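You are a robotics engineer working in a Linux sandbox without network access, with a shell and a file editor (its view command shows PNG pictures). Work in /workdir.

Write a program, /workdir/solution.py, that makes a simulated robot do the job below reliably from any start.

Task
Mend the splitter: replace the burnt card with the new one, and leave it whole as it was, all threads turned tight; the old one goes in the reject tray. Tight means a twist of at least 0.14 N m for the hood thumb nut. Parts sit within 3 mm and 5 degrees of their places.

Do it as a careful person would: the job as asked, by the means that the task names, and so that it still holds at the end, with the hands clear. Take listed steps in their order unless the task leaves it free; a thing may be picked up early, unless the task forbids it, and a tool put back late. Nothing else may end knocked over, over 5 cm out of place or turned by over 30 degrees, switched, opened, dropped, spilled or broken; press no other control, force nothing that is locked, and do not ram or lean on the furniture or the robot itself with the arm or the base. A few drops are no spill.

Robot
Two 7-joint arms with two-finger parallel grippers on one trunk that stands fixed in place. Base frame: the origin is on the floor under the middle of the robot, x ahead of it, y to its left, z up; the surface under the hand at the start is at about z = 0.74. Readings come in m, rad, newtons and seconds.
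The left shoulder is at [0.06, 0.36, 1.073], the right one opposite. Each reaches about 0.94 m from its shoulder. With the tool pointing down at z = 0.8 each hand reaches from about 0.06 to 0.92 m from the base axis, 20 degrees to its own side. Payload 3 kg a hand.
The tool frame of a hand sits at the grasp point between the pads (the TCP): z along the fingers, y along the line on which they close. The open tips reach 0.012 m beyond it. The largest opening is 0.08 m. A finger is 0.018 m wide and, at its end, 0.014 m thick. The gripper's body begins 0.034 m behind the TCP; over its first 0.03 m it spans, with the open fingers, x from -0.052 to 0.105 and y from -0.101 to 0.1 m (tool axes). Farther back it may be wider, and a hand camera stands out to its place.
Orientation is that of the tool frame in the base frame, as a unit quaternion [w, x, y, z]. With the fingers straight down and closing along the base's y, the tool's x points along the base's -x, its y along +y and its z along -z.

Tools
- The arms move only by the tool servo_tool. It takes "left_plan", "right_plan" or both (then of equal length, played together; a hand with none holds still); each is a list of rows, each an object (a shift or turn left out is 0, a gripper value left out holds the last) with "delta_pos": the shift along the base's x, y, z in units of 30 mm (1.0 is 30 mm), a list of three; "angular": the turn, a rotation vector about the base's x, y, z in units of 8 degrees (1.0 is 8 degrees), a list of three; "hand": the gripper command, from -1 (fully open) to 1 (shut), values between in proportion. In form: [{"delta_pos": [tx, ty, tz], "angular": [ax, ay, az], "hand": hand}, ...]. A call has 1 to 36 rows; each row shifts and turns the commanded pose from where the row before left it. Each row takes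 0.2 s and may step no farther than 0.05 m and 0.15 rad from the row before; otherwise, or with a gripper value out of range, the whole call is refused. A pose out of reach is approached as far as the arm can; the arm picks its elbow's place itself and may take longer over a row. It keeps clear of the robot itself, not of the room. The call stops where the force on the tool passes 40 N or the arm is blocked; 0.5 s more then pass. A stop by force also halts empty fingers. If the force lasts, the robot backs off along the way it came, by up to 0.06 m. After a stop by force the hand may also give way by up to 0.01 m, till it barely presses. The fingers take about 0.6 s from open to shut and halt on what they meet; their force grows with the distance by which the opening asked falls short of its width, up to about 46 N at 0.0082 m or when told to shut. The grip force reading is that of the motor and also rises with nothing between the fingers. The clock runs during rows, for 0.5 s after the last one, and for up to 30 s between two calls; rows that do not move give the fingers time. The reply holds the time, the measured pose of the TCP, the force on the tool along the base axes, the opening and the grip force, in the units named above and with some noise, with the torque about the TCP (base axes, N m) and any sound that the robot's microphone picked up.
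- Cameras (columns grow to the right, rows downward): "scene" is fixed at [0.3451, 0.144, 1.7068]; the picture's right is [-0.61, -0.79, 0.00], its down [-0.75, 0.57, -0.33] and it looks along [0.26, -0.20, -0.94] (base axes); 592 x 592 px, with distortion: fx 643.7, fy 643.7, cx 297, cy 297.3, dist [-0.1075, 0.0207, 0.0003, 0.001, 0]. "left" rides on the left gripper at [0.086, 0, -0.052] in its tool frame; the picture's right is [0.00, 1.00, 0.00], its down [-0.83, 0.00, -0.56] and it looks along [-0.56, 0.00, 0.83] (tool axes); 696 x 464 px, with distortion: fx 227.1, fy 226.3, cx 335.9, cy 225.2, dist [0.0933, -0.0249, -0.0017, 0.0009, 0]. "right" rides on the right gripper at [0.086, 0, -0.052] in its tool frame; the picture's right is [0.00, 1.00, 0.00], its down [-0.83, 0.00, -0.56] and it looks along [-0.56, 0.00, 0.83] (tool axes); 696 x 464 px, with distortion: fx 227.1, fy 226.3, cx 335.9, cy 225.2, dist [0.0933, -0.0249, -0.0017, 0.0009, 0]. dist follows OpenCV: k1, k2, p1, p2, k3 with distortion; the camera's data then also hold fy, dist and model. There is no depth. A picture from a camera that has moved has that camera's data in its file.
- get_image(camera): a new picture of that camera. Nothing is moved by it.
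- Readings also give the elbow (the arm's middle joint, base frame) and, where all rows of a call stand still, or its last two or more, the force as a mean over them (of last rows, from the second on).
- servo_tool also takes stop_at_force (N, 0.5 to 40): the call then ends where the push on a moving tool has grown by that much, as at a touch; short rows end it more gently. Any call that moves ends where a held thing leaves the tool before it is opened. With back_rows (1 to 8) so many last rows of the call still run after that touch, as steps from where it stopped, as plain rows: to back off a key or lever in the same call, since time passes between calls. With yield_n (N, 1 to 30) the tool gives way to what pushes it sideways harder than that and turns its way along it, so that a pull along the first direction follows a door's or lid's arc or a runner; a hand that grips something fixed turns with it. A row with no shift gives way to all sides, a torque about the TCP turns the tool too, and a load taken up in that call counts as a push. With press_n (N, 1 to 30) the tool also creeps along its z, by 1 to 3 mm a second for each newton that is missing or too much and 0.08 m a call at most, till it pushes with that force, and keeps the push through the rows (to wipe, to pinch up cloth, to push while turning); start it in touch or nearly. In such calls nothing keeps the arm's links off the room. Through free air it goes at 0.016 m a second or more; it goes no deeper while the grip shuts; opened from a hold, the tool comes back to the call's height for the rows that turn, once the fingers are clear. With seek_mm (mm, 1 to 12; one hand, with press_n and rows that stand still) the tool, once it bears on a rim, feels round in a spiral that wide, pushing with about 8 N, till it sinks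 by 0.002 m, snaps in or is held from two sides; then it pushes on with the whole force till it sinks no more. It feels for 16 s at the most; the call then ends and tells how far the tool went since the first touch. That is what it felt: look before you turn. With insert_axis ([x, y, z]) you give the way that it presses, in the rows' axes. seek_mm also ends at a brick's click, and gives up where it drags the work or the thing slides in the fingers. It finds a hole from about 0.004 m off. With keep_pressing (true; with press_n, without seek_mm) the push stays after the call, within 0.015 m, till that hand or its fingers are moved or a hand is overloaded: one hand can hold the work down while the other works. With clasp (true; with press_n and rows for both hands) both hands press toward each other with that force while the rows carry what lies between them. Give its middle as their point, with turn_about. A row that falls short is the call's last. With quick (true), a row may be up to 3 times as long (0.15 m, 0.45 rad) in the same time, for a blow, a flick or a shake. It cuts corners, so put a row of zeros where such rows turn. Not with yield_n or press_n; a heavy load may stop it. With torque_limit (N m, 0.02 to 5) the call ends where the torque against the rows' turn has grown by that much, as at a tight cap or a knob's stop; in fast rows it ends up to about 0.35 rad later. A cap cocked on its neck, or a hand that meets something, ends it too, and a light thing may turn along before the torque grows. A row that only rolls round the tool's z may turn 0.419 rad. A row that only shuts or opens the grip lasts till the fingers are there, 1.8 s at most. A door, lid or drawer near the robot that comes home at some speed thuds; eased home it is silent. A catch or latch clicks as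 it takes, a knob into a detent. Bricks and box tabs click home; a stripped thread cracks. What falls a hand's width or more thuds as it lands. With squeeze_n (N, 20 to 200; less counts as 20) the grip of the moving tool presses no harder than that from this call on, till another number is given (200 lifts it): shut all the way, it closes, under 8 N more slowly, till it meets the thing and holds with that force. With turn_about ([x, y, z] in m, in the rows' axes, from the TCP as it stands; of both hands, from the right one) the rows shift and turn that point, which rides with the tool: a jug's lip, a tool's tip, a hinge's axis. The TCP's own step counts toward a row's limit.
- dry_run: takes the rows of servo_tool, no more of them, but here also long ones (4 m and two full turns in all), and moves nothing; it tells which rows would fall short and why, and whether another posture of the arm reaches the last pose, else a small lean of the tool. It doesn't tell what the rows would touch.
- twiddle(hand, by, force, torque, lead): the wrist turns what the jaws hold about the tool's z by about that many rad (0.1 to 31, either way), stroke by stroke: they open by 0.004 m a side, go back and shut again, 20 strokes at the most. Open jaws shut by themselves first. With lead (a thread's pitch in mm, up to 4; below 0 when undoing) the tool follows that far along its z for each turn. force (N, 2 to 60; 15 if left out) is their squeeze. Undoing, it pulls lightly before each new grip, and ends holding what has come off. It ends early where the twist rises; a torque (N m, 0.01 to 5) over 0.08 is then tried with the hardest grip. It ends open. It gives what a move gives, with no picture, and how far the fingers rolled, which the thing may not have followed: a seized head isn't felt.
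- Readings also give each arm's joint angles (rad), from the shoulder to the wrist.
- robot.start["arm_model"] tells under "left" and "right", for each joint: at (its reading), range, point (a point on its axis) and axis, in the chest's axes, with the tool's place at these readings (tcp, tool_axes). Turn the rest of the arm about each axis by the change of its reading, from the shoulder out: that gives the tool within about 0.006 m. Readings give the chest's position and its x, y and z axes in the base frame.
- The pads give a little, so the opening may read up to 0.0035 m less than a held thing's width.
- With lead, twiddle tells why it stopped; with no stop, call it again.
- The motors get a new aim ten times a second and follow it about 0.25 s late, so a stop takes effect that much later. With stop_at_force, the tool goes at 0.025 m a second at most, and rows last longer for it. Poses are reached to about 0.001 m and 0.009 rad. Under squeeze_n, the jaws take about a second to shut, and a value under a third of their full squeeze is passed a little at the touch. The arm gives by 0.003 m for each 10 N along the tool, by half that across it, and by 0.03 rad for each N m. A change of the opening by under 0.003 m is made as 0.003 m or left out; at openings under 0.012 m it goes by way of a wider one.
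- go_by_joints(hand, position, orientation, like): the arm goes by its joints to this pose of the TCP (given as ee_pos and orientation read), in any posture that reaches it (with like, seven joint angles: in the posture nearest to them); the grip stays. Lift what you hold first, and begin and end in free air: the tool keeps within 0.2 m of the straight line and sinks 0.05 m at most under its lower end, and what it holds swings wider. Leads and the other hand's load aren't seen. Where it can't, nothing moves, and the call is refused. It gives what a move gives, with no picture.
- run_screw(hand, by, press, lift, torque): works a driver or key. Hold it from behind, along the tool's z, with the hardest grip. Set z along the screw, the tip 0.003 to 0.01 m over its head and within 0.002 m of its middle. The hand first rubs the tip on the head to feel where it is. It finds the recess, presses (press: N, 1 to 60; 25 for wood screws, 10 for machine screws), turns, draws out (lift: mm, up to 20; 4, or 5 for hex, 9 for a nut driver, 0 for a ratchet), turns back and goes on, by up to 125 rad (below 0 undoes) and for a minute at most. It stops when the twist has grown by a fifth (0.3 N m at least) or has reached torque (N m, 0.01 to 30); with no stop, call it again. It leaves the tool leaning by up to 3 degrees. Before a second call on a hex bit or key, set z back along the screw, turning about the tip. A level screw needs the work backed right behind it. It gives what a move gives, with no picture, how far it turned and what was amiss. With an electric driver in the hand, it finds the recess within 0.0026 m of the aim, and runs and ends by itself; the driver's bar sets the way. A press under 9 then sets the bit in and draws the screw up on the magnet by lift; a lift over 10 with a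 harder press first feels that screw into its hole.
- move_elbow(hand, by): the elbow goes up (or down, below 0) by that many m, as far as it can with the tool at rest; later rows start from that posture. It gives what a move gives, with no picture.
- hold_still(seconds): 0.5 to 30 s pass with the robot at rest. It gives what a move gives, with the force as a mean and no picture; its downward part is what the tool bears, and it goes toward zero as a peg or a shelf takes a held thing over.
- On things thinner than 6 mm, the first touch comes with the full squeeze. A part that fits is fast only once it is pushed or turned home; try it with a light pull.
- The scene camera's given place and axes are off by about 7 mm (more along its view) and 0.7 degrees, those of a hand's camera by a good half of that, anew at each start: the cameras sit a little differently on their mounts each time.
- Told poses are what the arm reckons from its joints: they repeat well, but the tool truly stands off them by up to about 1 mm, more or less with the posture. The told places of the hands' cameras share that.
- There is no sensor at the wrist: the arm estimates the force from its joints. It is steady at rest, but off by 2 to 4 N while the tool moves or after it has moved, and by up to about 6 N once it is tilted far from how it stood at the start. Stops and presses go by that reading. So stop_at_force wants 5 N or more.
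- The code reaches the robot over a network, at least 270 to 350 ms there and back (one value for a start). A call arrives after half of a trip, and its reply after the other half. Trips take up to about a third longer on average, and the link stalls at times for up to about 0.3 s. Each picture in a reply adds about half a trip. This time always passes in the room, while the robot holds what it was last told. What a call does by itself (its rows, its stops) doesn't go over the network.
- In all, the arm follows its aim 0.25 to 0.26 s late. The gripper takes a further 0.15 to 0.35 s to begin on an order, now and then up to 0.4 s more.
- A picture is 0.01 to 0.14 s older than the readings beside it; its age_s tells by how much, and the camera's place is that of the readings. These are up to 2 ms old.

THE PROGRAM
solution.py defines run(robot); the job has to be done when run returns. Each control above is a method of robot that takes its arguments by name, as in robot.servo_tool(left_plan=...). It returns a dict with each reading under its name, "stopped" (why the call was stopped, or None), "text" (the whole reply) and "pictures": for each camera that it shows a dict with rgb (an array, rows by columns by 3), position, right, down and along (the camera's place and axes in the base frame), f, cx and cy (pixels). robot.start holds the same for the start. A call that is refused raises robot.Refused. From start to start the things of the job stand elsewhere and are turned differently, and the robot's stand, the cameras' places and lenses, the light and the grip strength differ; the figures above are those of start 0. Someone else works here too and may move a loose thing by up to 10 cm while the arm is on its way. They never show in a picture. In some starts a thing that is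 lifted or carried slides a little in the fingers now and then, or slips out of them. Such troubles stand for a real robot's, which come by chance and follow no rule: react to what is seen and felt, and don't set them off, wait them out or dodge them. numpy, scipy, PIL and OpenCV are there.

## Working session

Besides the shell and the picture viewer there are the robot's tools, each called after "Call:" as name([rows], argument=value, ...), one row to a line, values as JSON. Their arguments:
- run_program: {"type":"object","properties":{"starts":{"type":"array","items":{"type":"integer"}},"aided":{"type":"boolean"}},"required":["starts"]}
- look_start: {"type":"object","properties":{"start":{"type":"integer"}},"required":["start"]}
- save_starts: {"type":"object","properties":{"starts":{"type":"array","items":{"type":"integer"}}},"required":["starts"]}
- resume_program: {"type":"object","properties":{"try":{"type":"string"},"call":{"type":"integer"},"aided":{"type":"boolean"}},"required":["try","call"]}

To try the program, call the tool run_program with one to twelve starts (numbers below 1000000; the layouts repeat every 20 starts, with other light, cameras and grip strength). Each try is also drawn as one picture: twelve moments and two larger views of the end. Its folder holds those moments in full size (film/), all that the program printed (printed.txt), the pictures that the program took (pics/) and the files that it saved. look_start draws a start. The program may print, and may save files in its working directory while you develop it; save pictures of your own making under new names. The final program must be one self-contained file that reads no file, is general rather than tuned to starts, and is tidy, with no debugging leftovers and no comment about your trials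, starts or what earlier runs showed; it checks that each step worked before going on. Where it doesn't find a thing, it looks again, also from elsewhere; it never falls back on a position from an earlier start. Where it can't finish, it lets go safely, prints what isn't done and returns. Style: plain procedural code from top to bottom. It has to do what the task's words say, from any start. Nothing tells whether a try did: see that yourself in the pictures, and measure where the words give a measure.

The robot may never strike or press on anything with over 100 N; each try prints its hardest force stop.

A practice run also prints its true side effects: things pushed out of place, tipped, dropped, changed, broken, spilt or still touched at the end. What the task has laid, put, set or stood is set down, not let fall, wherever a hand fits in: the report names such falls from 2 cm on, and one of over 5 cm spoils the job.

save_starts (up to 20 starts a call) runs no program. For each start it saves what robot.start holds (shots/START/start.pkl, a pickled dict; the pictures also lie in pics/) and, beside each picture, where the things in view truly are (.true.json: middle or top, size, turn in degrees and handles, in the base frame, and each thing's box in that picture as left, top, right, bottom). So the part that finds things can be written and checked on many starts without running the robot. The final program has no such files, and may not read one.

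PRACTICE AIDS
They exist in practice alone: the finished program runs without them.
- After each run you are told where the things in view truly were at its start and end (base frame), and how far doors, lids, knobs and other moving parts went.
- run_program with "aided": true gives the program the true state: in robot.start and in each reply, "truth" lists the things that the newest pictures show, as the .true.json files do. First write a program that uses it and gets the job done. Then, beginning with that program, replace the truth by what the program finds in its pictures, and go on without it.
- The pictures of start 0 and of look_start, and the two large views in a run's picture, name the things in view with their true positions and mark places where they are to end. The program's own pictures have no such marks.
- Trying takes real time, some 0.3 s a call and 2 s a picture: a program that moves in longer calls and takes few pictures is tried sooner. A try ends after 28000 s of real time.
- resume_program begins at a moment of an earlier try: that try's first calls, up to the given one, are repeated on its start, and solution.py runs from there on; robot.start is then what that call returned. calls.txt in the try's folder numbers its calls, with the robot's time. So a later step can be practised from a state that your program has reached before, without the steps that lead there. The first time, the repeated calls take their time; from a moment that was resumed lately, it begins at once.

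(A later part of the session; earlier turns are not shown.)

```bash
cd /workdir; cat dev/hook.py dev/tools.py dev/build.sh dev/sub.py dev/vt.py; ls; ls runs
```

```text
# ================================================================ DEV HOOK
import pickle, time as _time
np.set_printoptions(suppress=True,linewidth=220,precision=2)
DEV={'n':0,'truth':None,'depth':0}
def log(*a):
    with open('log.txt','a') as f: print(f"{STATE['reading']['time']:6.1f}",'  '*DEV['depth'],*a,file=f)
def _extra(r): return [l[:130] for l in r['text'].split('\n') if not l.startswith(('left_','right_','chest','time','left j','right j','stops so far'))]
def _fmt(x):
    if isinstance(x,tuple) and len(x)==2 and isinstance(x[1],np.ndarray) and x[1].shape==(3,3):
        R=x[1] if x[1][2,2]>0 else x[1]@down(0).T
        return f"{np.round(x[0]*1000,1)}r{np.round(np.degrees(Rotation.from_matrix(R).as_rotvec()),1)}"
    if isinstance(x,tuple) and len(x)==3 and isinstance(x[1],tuple): return f"{x[0]:.2f}:{_fmt(x[1])}"
    if isinstance(x,np.ndarray) and x.shape==(3,): return str(np.round(x*1000,1))
    if isinstance(x,(float,np.floating)): return f"{x:.4f}"
    if isinstance(x,list): return '['+', '.join(_fmt(y) for y in x)+']'
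    if isinstance(x,(str,bool,int,np.bool_,type(None))): return str(x)
    return '.'
def _st(h):
    r=STATE['reading']; return f"{h[0]} p={_fmt(tcp(h))} F={r[h+'_force']} Mz={r[h+'_moment'][2]} w={r[h+'_grip_width']} g={r[h+'_grasp_force']}"
class _Proxy:
    def __init__(s,r): s.r=r; s.start=r.start; s.Refused=r.Refused; s.calls=0
    def servo_tool(s,**k):
        s.calls+=1; return s.r.servo_tool(**k)
    def get_image(s,camera):
        s.calls+=1; r=s.r.get_image(camera=camera); DEV['n']+=1
        d=dict(r['pictures'][camera]); d.update(truth=r.get('truth'),cam=camera,mount=STATE['mount'].get(camera),level=STATE['level'],chassis=STATE['chassis'],tools={h:tcp(h) for h in REST},ws={h:width(h) for h in REST},call=s.calls)
        pickle.dump(d,open(f"snap_{DEV['n']:03d}.pkl",'wb'))
        pickle.dump({k:v for k,v in STATE.items() if k not in('robot','reading')},open(f"state_{s.calls:04d}.pkl",'wb'))
        out=[]
        seen=DEV.setdefault('seen',{})
        for t in (r.get('truth') or []):
            if 'centre' not in t or t['name'] in('repair board',): continue
            key=(t['name'],tuple(t['centre']),t['yaw'],t['tilt'])
            if key in seen: continue
            seen[key]=1; txt=f"{t['name'].split()[-1] if t['name']!='burnt card' else 'BURNT'}{[round(c*1000) for c in t['centre']]}y{t['yaw']:.0f}t{t['tilt']}"
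            for h in REST:
                if np.linalg.norm(tcp(h)[0]-t['centre'])<0.035: txt+=f"(in {h[0]} {np.round(within(tcp(h),np.array(t['centre']))*1000,1)})"
            out.append(txt)
        log(f"pic {DEV['n']} call {s.calls} {camera}",STATE['reading'].get(camera+'_elbow',''),*out)
        return r
_play=play
def play(hand,steps,opening=None,**o):
    ok=_play(hand,steps,opening,**o); e=_extra(STATE['reading'])
    e=[x for x in e if 'changed by as much as was asked' not in x or o.get('stop_at_force',0)>8]
    e=[x for x in e if not x.startswith('hardest press')]
    el=STATE['reading'][hand+'_elbow']
    if abs(el[1])>0.41 or el[2]<1.2: log('ELBOW',hand,el,_fmt(tcp(hand)))
    if e or 'press_n' in o or 'torque_limit' in o: log('EV',_st(hand),{k:v for k,v in o.items()},e)
    return ok
def _wrap(name,enter=False,state=None):
    f=globals()[name]
    def g(*a,**k):
        if enter: log('>',name,*[_fmt(x) for x in a],f"call {STATE['robot'].calls}"); DEV['depth']+=1
        try: r=f(*a,**k)
        finally: DEV['depth']-=enter
        h=state or (a[0] if a and isinstance(a[0],str) and a[0] in REST else None)
        if name=='calibrate': log('mount',STATE['mount'][h][:3]*1000,np.degrees(STATE['mount'][h][3:]),_fmt(STATE['chassis']))
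        if name=='feel_level': log('level',STATE['level'])
        log('<' if enter else '=',name,*([] if enter else [_fmt(x) for x in a if isinstance(x,(str,float))]),'->',_fmt(r),_st(h) if h and name not in('locate','survey','calibrate') else '')
        return r
    globals()[name]=g
for _n in 'feel_level calibrate free_spots undo_nut pick_nut park_nut start_nut fit_nut pick_hood park_hood lower_hood refit_hood burnt_colour pull_card discard_card pick_spare aim_card seat_card let_go survey'.split():
    if _n in globals(): _wrap(_n,True,'right' if 'card' in _n or 'spare' in _n else None if _n in('calibrate','survey') else 'left')
for _n in 'locate touch held_fast lower set_down grip fit_card fit_hood scorched_share is_tray_floor tray_has_card'.split():
    if _n in globals(): _wrap(_n)
for _n in 'is_tight nut_gap'.split():
    if _n in globals(): _wrap(_n,False,'left')
_run=run
def run(robot):
    robot=_Proxy(robot); _run(robot)
    log('END calls',robot.calls)
    if robot.start.get('truth') is not None: robot.get_image('scene')

import pickle
np.set_printoptions(suppress=True,linewidth=200)
def log(*a):
    with open('log.txt','a') as f: print(*a,file=f)
def extra(r): return [l[:170] for l in r['text'].split('\n') if not l.startswith(('left_','right_','chest','time','left j','right j','stops so far'))]
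def show(h,tag=''):
    r=STATE['reading']; p,R=tcp(h)
    log(f"[{tag}] t={r['time']:.1f} p={np.round(p*1000,1)} aim={np.round((STATE['aim'][h][0]-p)*1000,1)} rv={np.round(np.degrees(Rotation.from_matrix(R@down(0).T).as_rotvec()),1)} F={r[h+'_force']} Mz={r[h+'_moment'][2]} w={r[h+'_grip_width']} {extra(r) or ''}")
def begin(robot):
    STATE.update(robot=robot,reading=robot.start,level=0.795,mount={'left':np.zeros(6),'right':np.zeros(6)})
    STATE['model']={h:{'range':[[-3.64774,2.07694]]*7} for h in ('left','right')}
    STATE['aim']={h:tcp(h) for h in ('left','right')}
def snap(c,tag):
    r=STATE['robot'].get_image(camera=c)
    d=dict(r['pictures'][c]); d['truth']=r.get('truth'); d['cam']=c
    if c!='scene': d['tool']=tcp(c); d['w']=width(c)
    pickle.dump(d,open(f'snap_{tag}.pkl','wb'))
    return d
def tr(d,*names):
    for t in d['truth']:
        if any(n==t['name'] for n in names) and 'centre' in t: log('     T',t['name'],t['centre'],t['yaw'],t['tilt'],t['foot_top_z'])
#!/bin/sh
cd /workdir
cat src/head.py src/motion.py src/vision.py src/job.py > solution.py
for f in "$@"; do cat dev/$f.py >> solution.py; done
python -m py_compile solution.py && wc -l solution.py
def sub(p,*pairs):
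    p='/workdir/'+p; s=open(p).read()
    for a,b in pairs:
        assert s.count(a)==1,(p,a,s.count(a)); s=s.replace(a,b)
    open(p,'w').write(s)
import glob,pickle,sys,time
import numpy as np, cv2
from scipy.optimize import least_squares
from scipy.ndimage import gaussian_filter1d
from scipy.spatial.transform import Rotation
np.set_printoptions(suppress=True,linewidth=200,precision=2)
STATE={}; NIL=np.zeros(3)
def L(f): return pickle.load(open(f,'rb'))
def save(f,im): cv2.imwrite(f,np.clip(np.ascontiguousarray(im[...,::-1]),0,255).astype(np.uint8))
def T(d,name): return [t for t in d['truth'] if t['name']==name and 'centre' in t]
def load(*names):
    for n in names: exec(open(f'/workdir/src/{n}.py').read(),globals())
__pycache__
dev
pics
runs
shots
solution.py
src
start0
tmp
002_start0
003_start0
004_start0
005_start0
006_start12
006_start3
007_start0
008_start0
008_start1
008_start12
008_start13
008_start17
008_start4
009_start0
009_start12
010_start0
010_start12
011_start0
012_start0
013_start0
014_start0
015_start0
016_start0
016_start12
016_start17
016_start5
017_start0
017_start1
017_start12
017_start13
017_start14
017_start15
017_start17
017_start19
017_start2
017_start4
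017_start5
017_start6
```

View /workdir/start0/pics/000_scene.png

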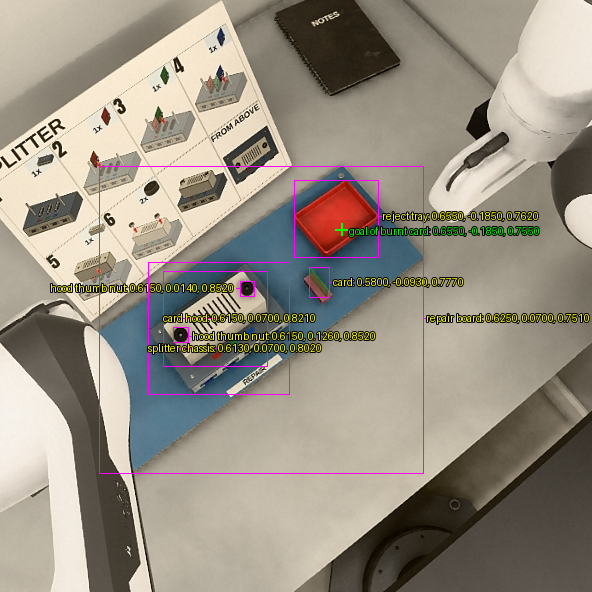

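```bash
cd /workdir; ls runs/017_start0 | head -20 | tr '\n' ' '; echo; grep -v ELBOW runs/017_start0/log.txt | sed -n '/> seat_card/,$p' | cut -c1-260 | head -70
```

```text
calls.txt film film.png log.txt pics printed.txt snap_001.pkl snap_002.pkl snap_003.pkl snap_004.pkl snap_005.pkl snap_006.pkl snap_007.pkl snap_008.pkl snap_009.pkl snap_010.pkl snap_011.pkl snap_012.pkl snap_013.pkl snap_014.pkl 
 443.5  > seat_card green call 221
 443.5    > pick_spare green call 221
 447.4      pic 27 call 224 right [0.307, -0.3269, 1.2841]
 451.2      pic 28 call 227 right [0.2859, -0.3351, 1.3069]
 451.2      = locate right the new card 0.0140 -> [578.8 -91.2 799. ]r[-0.  -0.   0.6] 
 459.5      = lower right -> True r p=[579.2 -91.6 796.8]r[0.  0.  0.6] F=[1.9, 0.8, 0.8] Mz=0.01 w=0.0138 g=0.0
 460.8      = grip right -> None r p=[579.  -91.1 796.9]r[0.1 0.  0.6] F=[1.8, 2.2, 0.6] Mz=0.03 w=0.0007 g=46.1
 462.5    < pick_spare -> None r p=[578.4 -91.  826.5]r[0.  0.  0.6] F=[1.3, 0.5, -1.0] Mz=0.03 w=0.0007 g=46.1
 468.8    pic 29 call 238 right [0.3259, -0.284, 1.246] card[618, 68, 887]y-70t0(in r [-2.1 -2.1 19.2])
 468.8    = locate right the chassis -> [615.4  68.8 794.9]r[-0.  -0.   0.1] 
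 470.8    > aim_card green call 239
 475.6      pic 30 call 242 left [0.2199, 0.3419, 1.357] card[617, 66, 887]y-90t0(in r [-1.6 -2.2 19.8])
 475.6      = fit_card green 0.0150 -> 0.86:[616.6  68.3 908.9]r[-0.2  0.2  0. ] 
 475.6      = fit_card red 0.0080 -> 0.94:[615.5  98.8 839.9]r[-0.   0.2  0.1] 
 475.6    < aim_card -> [614.5  68.8 837.8]r[-0.   0.2  0.1] r p=[615.5  68.3 906.8]r[-0.2  0.3  0. ] F=[-0.2, 1.2, -2.5] Mz=-0.11 w=0.0007 g=45.7
 481.7    = lower right -> True r p=[614.5  67.8 848.8]r[0.2 0.  0. ] F=[0.3, -0.3, 1.8] Mz=0.03 w=0.0007 g=45.8
 485.5    = touch right 0.0130 -> True r p=[614.5  68.9 839.1]r[0.2 0.1 0. ] F=[1.8, -1.4, 1.1] Mz=0.04 w=0.0007 g=45.5
 487.0    EV r p=[614.7  69.7 838.5]r[ 0.  -0.1  0.3] F=[-4.7, -5.8, 22.7] Mz=0.0 w=0.0007 g=45.9 {'press_n': 28} ['heard: snap']
 489.3    = grip right 0.0140 -> None r p=[614.2  69.  838. ]r[-0.1  0.   0.3] F=[1.3, -1.3, 0.2] Mz=0.09 w=0.0138 g=0.0
 491.4  < seat_card -> None r p=[614.   68.4 852.3]r[0.  0.  0.2] F=[3.3, 0.8, -1.0] Mz=0.08 w=0.0138 g=0.0
 496.1  > refit_hood [635.5 309.5 802.9]r[-0.  -0.  -0.1] call 253
 496.1    > pick_hood [635.5 309.5 802.9]r[-0.  -0.  -0.1] call 253
 499.1      pic 31 call 256 left [0.2339, 0.335, 1.3489] card[616, 67, 819]y-90t0 pot[1020, 460, 789]y90t0
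 499.1      = fit_hood 0.0200 -> 1.00:[636.4 309.5 801.7]r[-0.6  0.1 -0.3] 
 499.1      = locate left the hood 0.0800 -> [636.4 309.5 801.7]r[-0.6  0.1 -0.3] 
 506.2      = lower left -> True l p=[635.8 309.3 784.8]r[  0.1  -0.  -90.4] F=[-0.8, 0.5, 0.8] Mz=-0.01 w=0.0798 g=0.0
 508.2      = grip left -> None l p=[635.5 309.3 785.1]r[  0.1  -0.  -90.4] F=[-1.1, 0.8, 0.3] Mz=-0.06 w=0.0559 g=46.0
 511.7    < pick_hood -> None l p=[635.9 309.9 908.1]r[  0.1  -0.  -90.4] F=[-0.2, 0.4, -2.3] Mz=-0.13 w=0.0559 g=46.2
 511.7    > lower_hood . call 262
 515.5      pic 32 call 265 left [0.159, 0.2941, 1.377] hood[464, 70, 898]y-74t0(in l [1.  0.  8.3])
 515.5      > survey left . [615.4  68.8 794.9]r[-0.  -0.   0.1] call 265
 522.8        pic 33 call 268 left [0.183, 0.285, 1.366] hood[575, 69, 997]y0t0(in l [0.7 0.5 7.7])
 529.4        pic 34 call 271 left [0.1562, 0.325, 1.3831] hood[574, 189, 997]y0t0(in l [1.4 0.1 7.8])
 537.0        pic 35 call 274 left [0.2141, 0.2371, 1.3331] hood[574, -51, 997]y0t0(in l [1.5 0.2 7.8])
 544.2        pic 36 call 277 left [0.1111, 0.3239, 1.394] hood[464, 69, 996]y0t0(in l [1.5 0.3 8.5])
 552.5        pic 37 call 280 left [0.1989, 0.285, 1.3591] hood[595, 70, 997]y-90t0(in l [1.1 0.  7.6])
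 563.3        pic 38 call 283 left [0.187, 0.266, 1.3589] hood[595, 67, 997]y90t0(in l [1.7 0.4 7.9])
 563.3      < survey -> None 
 563.3  > let_go call 283
 584.3    = touch left 0.2529 -> True l p=[595.1  68.4 874.2]r[-0.3 -0.1 90.4] F=[-0.4, 1.0, 0.7] Mz=-0.06 w=0.0559 g=45.3
 585.7    = grip left 0.0699 -> None l p=[595.1  68.4 874.2]r[-0.3 -0.3 90.4] F=[-0.1, 0.9, -0.2] Mz=-0.07 w=0.0697 g=0.1
 591.4    = grip right 0.0800 -> None r p=[ 420.8 -269.9 1069.6]r[0.  0.1 0.3] F=[0.9, 0.8, -1.5] Mz=0.01 w=0.0798 g=0.1
 592.5  < let_go -> None l p=[ 419.5  340.3 1069.5]r[-0.1 -0.2  0.1] F=[0.1, -0.3, 0.7] Mz=-0.06 w=0.0798 g=0.0
 592.5  END calls 291
 592.5  pic 39 call 292 scene  hood[594, 67, 840]y90t46
```

```bash
cd /workdir; grep -h "EV" runs/017_*/log.txt | grep -v "press_n" | sed 's/.*g=[0-9.]* //' | cut -c1-200 | sed 's/[0-9]\+/N/g' | sort | uniq -c | sort -rn | head -20; echo; for s in 1 6; do echo == $s; grep -v ELBOW runs/017_start$s/log.txt | grep -B3 -A4 "left the tool" | cut -c1-250; done; grep -l "left the tool" runs/*/log.txt
```

```text
     12 {} ['heard: pop']
      1 {} ['stopped in row N (left hand): the held thing left the tool; the commanded pose is now the measured one']
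      1 {} ['heard: thud', 'stopped in row N (left hand): the held thing left the tool; the commanded pose is now the measured one']
      1 {} ['heard: snap']
      1 {'stop_at_force': N} ['stopped in row N (left hand): the force on the tool passed its limit at N N (the readings are from after the stop); the commande']
      1 {'squeeze_n': N} ['heard: pop']

== 1
 498.9      = locate left the hood 0.0800 -> [684.6 360.7 800.8]r[-1.2  0.2 -0.2] 
 506.0      = lower left -> True l p=[683.8 360.5 784.3]r[ -0.   -0.3 -90.2] F=[2.2, -0.8, -0.9] Mz=-0.01 w=0.0798 g=0.1
 508.4      = grip left -> None l p=[683.7 360.5 784.1]r[ -0.   -0.1 -90.2] F=[0.9, -0.2, 1.3] Mz=-0.09 w=0.0556 g=44.3
 510.1      EV l p=[684.1 360.8 835.1]r[  0.1  -0.4 -90.2] F=[-0.1, 0.5, -2.6] Mz=-0.02 w=0.042 g=0.0 {} ['stopped in row 6 (left hand): the held thing left the tool; the commanded pose is now the measured one']
 510.1    < pick_hood -> None l p=[684.1 360.8 835.1]r[  0.1  -0.4 -90.2] F=[-0.1, 0.5, -2.6] Mz=-0.02 w=0.042 g=0.0
 510.1    > lower_hood . call 265
 515.4      pic 33 call 269 left [0.1781, 0.3042, 1.3719] hood[684, 361, 777]y-90t0
 515.4      = locate left the chassis -> [664.3 120.6 794.8]r[-0.  -0.  -0.5] 
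== 6
 323.3    = held_fast left -> False l p=[663.8  63.4 867.3]r[-0.1  0.1 45.5] F=[1.7, -1.5, 0.2] Mz=-0.07 w=0.019 g=48.3
 324.8  < undo_nut -> None l p=[663.7  63.3 879.3]r[-0.1  0.  45.5] F=[2.4, -0.5, 0.7] Mz=0.1 w=0.019 g=47.9
 324.8  > park_nut [604.6 359.2 751.6] [[604.5 289.2 756.9]] call 158
 330.4    EV l p=[604.4 358.9 907.8]r[ -0.3  -0.4 -90.3] F=[1.1, 0.2, -1.3] Mz=0.13 w=0.0 g=36.9 {} ['heard: thud', 'stopped in row 17 (left hand): the held thing left the tool; the commanded pose is now the measured one']
 330.4    = set_down left nut 0.0340 -> False l p=[604.4 358.9 907.8]r[ -0.3  -0.4 -90.3] F=[1.1, 0.2, -1.3] Mz=0.13 w=0.0 g=36.9
 330.4    > pick_nut [604.4 358.9 756.9] [[604.5 289.2 756.9]] call 160
 333.2      pic 18 call 163 left [0.217, 0.358, 1.3589] hood[664, 120, 821]y-90t0 nut[606, 352, 756]y79t0
 333.2      = locate left a nut 0.0360 -> [605.4 351.4 761.1]r[-0. -0. -0.] 
runs/016_start0/log.txt
runs/017_start1/log.txt
runs/017_start6/log.txt
```

```bash
cd /workdir; grep -v ELBOW runs/017_start12/log.txt | grep -B3 -A4 "40 N\|force on the tool" | cut -c1-330 | head -30; grep -H "press_n" runs/017_*/log.txt | sed 's/runs.017_start//; s/.log.txt//' | cut -c1-200 | sed 's/w=.*{/{/' | head -30
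```

```text
 329.8    = held_fast left -> False l p=[715.4  14.7 867.3]r[ 0.   0.2 41.8] F=[-1.1, 0.1, 1.3] Mz=-0.12 w=0.019 g=50.1
 331.2  < undo_nut -> None l p=[715.1  15.  878.9]r[ 0.   0.2 41.8] F=[-1.8, -0.8, -1.3] Mz=0.01 w=0.019 g=50.1
 331.2  > park_nut [655.6 310.9 751.6] [[655.6 240.9 756.9]] call 158
 342.0    EV l p=[656.4 310.3 763.6]r[  0.    0.  -89.7] F=[-2.5, -0.3, 2.2] Mz=0.08 w=0.019 g=50.0 {'stop_at_force': 6} ['stopped in row 13 (left hand): the force on the tool passed its limit at 40 N (the readings are from after the stop); the commande']
 343.6    = touch left 0.0400 -> True l p=[656.4 310.3 763.6]r[  0.    0.  -89.7] F=[-1.4, 0.0, 0.9] Mz=0.01 w=0.019 g=50.3
 345.0    = grip left 0.0340 -> None l p=[656.4 310.3 763.6]r[  0.    0.  -89.7] F=[-1.3, 0.3, 0.5] Mz=0.1 w=0.0341 g=0.1
 346.9    = set_down left nut 0.0340 -> True l p=[655.9 310.1 783.3]r[  0.    0.  -89.7] F=[-0.5, -0.9, 0.2] Mz=-0.01 w=0.0341 g=0.1
 346.9  < park_nut -> [655.6 310.9 756.9] l p=[655.9 310.1 783.3]r[  0.    0.  -89.7] F=[-0.5, -0.9, 0.2] Mz=-0.01 w=0.0341 g=0.1
0: 487.0    EV r p=[614.7  69.7 838.5]r[ 0.  -0.1  0.3] F=[-4.7, -5.8, 22.7] Mz=0.0 {'press_n': 28} ['heard: snap']
1: 486.8    EV r p=[664.  120.8 838.3]r[-0.1 -0.2 -0.6] F=[-9.4, -6.6, 22.4] Mz=0.08 {'press_n': 28} ['heard: snap']
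12: 485.8    EV r p=[714.6  70.3 838.8]r[ 0.3 -0.7  0. ] F=[-8.0, -3.3, 22.0] Mz=-0.05 {'press_n': 28} ['heard: snap']
13: 485.5    EV r p=[613.3 120.1 838.6]r[ 0.2 -0.6  0.1] F=[-7.6, -6.2, 23.5] Mz=-0.13 {'press_n': 28} ['heard: snap']
14: 482.8    EV r p=[663.1  71.4 838.7]r[ 0.  -0.2 -0.2] F=[-7.7, -6.8, 18.8] Mz=-0.02 {'press_n': 28} []
14: 504.6    EV r p=[663.4  71.1 838.7]r[ 0.   0.2 -0.6] F=[-9.1, -5.0, 18.6] Mz=0.13 {'press_n': 28} []
14: 526.2    EV r p=[663.1  71.5 838.8]r[-0.3 -0.2 -0.6] F=[-6.5, -6.0, 19.7] Mz=0.19 {'press_n': 28} []
14: 549.5    EV r p=[663.1  70.6 837.8]r[-0.2 -0.1 -0.6] F=[-1.7, -2.7, 1.3] Mz=-0.03 {'press_n': 28, 'seek_mm': 2} ['the right tool went since the first touch: [-0.0004, -0.0005, -0.0
15: 470.4    EV r p=[613.8 120.9 838.3]r[ 0.   0.1 -0.6] F=[-3.9, -5.7, 23.6] Mz=-0.02 {'press_n': 28} ['heard: snap']
17: 478.7    EV r p=[663.1  71.3 838.5]r[ 0.  -0.7  0.2] F=[-6.4, -4.3, 16.9] Mz=-0.09 {'press_n': 28} []
17: 500.3    EV r p=[663.   71.5 838.1]r[ 0.1 -1.   0.2] F=[-6.1, -3.5, 20.4] Mz=-0.04 {'press_n': 28} []
17: 520.3    EV r p=[663.4  70.5 843.5]r[-0.2 -0.3 -0.1] F=[-7.3, -4.4, 17.9] Mz=-0.08 {'press_n': 28} []
17: 543.3    EV r p=[662.6  70.6 837.2]r[-0.2 -0.3  0.3] F=[-1.0, -1.5, 2.1] Mz=-0.04 {'press_n': 28, 'seek_mm': 2} ['the right tool went since the first touch: [-0.0005, -0.0011, -0.0
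19: 476.1    EV r p=[612.7 120.6 837.9]r[-0.2 -0.2 -0.2] F=[-7.0, -7.0, 22.2] Mz=0.06 {'press_n': 28} ['heard: snap']
2: 458.4    EV r p=[613.3 120.8 838. ]r[-0.1 -0.3 -0.3] F=[-3.1, -4.5, 23.0] Mz=0.35 {'press_n': 28} ['heard: snap']
4: 476.0    EV r p=[614.3 120.9 838.6]r[ 0.1 -0.1  0. ] F=[-7.3, -5.0, 22.6] Mz=-0.1 {'press_n': 28} ['heard: snap']
5: 474.3    EV r p=[614.3  70.7 840. ]r[ 0.  -0.2 -0.1] F=[-2.4, -4.2, 16.2] Mz=0.15 {'press_n': 28} []
5: 493.8    EV r p=[614.7  70.3 839.9]r[ 0.5  0.2 -0.2] F=[-0.4, -1.1, 13.6] Mz=0.16 {'press_n': 28} []
5: 513.1    EV r p=[614.5  70.5 839.8]r[-0.1  0.  -0.2] F=[-2.5, -2.4, 15.8] Mz=0.07 {'press_n': 28} []
5: 532.6    EV r p=[614.1  70.3 838.7]r[-0.1  0.1 -0.3] F=[-4.7, -4.5, 13.9] Mz=0.05 {'press_n': 28} ['heard: snap']
6: 497.7    EV r p=[662.4 120.4 838.7]r[ 0.1 -0.1 -0.5] F=[-7.8, -9.1, 21.7] Mz=0.04 {'press_n': 28} ['heard: snap']
```

```bash
cd /workdir; sed -n 155,166p runs/017_start12/calls.txt | cut -c1-250; cat runs/017_start12/printed.txt | head; grep -v ELBOW runs/017_start0/log.txt | sed -n '1,/> park_hood/p' | cut -c1-200 | grep -v held_fast | tail -42
```

```text
155 324.2 s servo_tool
156 328.2 s servo_tool
157 329.8 s servo_tool
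158 331.2 s servo_tool
159 332.5 s servo_tool
160 336.9 s servo_tool
161 338.7 s servo_tool
162 342.0 s servo_tool
163 343.6 s servo_tool
164 345.0 s servo_tool
165 346.9 s servo_tool
166 348.8 s servo_tool
Stopped: the chassis is not to be found. Not done: refit the hood; tighten the nuts.
  58.9    = fit_hood 0.0200 -> 1.00:[612.3  66.7 849.5]r[-0.1 -0.4 -0.1] 
  58.9  mount [-1.17 -5.    0.39] [-0.23 -0.22 -0.18] [615.2  69.5 794.9]r[-0.   0.  -0.1]
  58.9  < calibrate -> None 
  58.9  > free_spots [., ., .] call 35
  66.6    pic 9 call 38 left [0.209, 0.3601, 1.3641]
  66.6  < free_spots -> [[555.4 239.6 750.9], [555.5 309.6 750.9], [635.5 309.5 750.9]] l p=[636.2 300.7 964.7]r[-0.1 -0.3 -0.5] F=[-0.7, -1.0, -0.1] Mz=-0.09 w=0.0798 g=0.0
  69.6  > calibrate right call 39
  73.7    pic 10 call 42 right [0.277, -0.247, 1.2891]
  78.2    pic 11 call 46 right [0.2622, -0.2729, 1.3141]
  82.6    pic 12 call 50 right [0.279, -0.211, 1.264]
  87.7    pic 13 call 54 right [0.272, -0.2141, 1.2741]
  94.9    pic 14 call 58 right [0.305, -0.2568, 1.2631]
  99.7    pic 15 call 61 right [0.319, -0.2848, 1.2569]
  99.7    = fit_hood 0.0200 -> 1.00:[615.6  68.9 848.9]r[ 0.2  0.6 -0.3] 
  99.7    = fit_hood 0.0200 -> 1.00:[615.9  69.  848.6]r[ 0.   0.4 -0.3] 
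  99.7    = fit_hood 0.0200 -> 1.00:[615.3  68.7 848.5]r[ 0.   0.3 -0.4] 
  99.7    = fit_hood 0.0200 -> 1.00:[614.9  68.6 848.6]r[ 0.1  0.3 -0.4] 
  99.7    = fit_hood 0.0200 -> 1.00:[615.1  70.1 848.7]r[-0.   0.2 -0.3] 
  99.7    = fit_hood 0.0200 -> 1.00:[614.1  69.5 848.7]r[-0.1 -0.7 -0.4] 
  99.7  mount [-0.65 -1.84  1.09] [-0.09  0.3  -0.33] [614.7  69.3 794.9]r[-0.   0.   0.1]
  99.7  < calibrate -> None 
 105.9  > undo_nut 0.0560 call 62
 110.0    pic 16 call 65 left [0.267, 0.3079, 1.3199]
 110.0    = locate left the chassis -> [615.5  69.4 794.9]r[-0. -0. -0.] 
 118.6    = lower left -> True l p=[616.2 125.7 861.2]r[ -0.3  -0.3 -90. ] F=[-0.8, -0.1, 0.6] Mz=0.02 w=0.0345 g=0.0
 207.4  < undo_nut -> None l p=[616.1 125.4 878.3]r[-0.1  0.  44.2] F=[0.0, -0.7, -0.9] Mz=-0.01 w=0.0191 g=46.1
 207.4  > park_nut [555.4 239.6 750.9] [[615.5  13.4 846.9]] call 106
 219.8    = touch left 0.0400 -> True l p=[555.2 239.7 763.2]r[ -0.3   0.  -89.5] F=[0.3, 0.7, 2.7] Mz=-0.06 w=0.0191 g=46.6
 221.2    = grip left 0.0340 -> None l p=[555.1 239.7 763.3]r[ -0.3  -0.  -90.1] F=[-0.3, 0.1, 0.7] Mz=0.02 w=0.034 g=0.1
 223.1    = set_down left nut 0.0340 -> True l p=[554.5 239.6 783.1]r[ -0.3  -0.  -90.1] F=[-1.0, -0.2, -1.1] Mz=-0.04 w=0.034 g=0.1
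 223.1  < park_nut -> [555.4 239.6 756.2] l p=[554.5 239.6 783.1]r[ -0.3  -0.  -90.1] F=[-1.0, -0.2, -1.1] Mz=-0.04 w=0.034 g=0.1
 223.1  > undo_nut -0.0560 call 113
 230.0    pic 17 call 117 left [0.2549, 0.284, 1.323] nut[555, 239, 756]y91t0 chassis[614, 70, 802]y-90t0
 230.0    = locate left the chassis -> [616.   69.3 794.9]r[-0.  -0.  -0.1] 
 238.8    = lower left -> True l p=[616.4  12.5 861.7]r[  0.1   0.1 -90.3] F=[-0.5, 0.6, 1.1] Mz=-0.04 w=0.034 g=0.1
 329.6  < undo_nut -> None l p=[616.   13.6 878.7]r[ 0.5 -0.4 40.9] F=[-0.3, 0.3, -1.2] Mz=0.0 w=0.0189 g=46.2
 329.6  > park_nut [555.5 309.6 750.9] [[555.4 239.6 756.2]] call 158
 342.1    = touch left 0.0400 -> True l p=[555.2 309.2 763. ]r[  0.1   0.3 -90.1] F=[0.1, 0.8, 1.2] Mz=-0.04 w=0.0189 g=46.3
 343.5    = grip left 0.0340 -> None l p=[555.3 309.2 763. ]r[  0.1   0.3 -90.1] F=[-0.7, 0.0, 1.1] Mz=-0.03 w=0.0338 g=0.1
 345.5    = set_down left nut 0.0340 -> True l p=[554.7 309.  783.3]r[  0.1   0.3 -90.1] F=[-0.3, 0.9, -2.0] Mz=-0.11 w=0.0338 g=0.1
 345.5  < park_nut -> [555.5 309.6 756.2] l p=[554.7 309.  783.3]r[  0.1   0.3 -90.1] F=[-0.3, 0.9, -2.0] Mz=-0.11 w=0.0338 g=0.1
 345.5  > park_hood [635.5 309.5 750.9] call 165
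```

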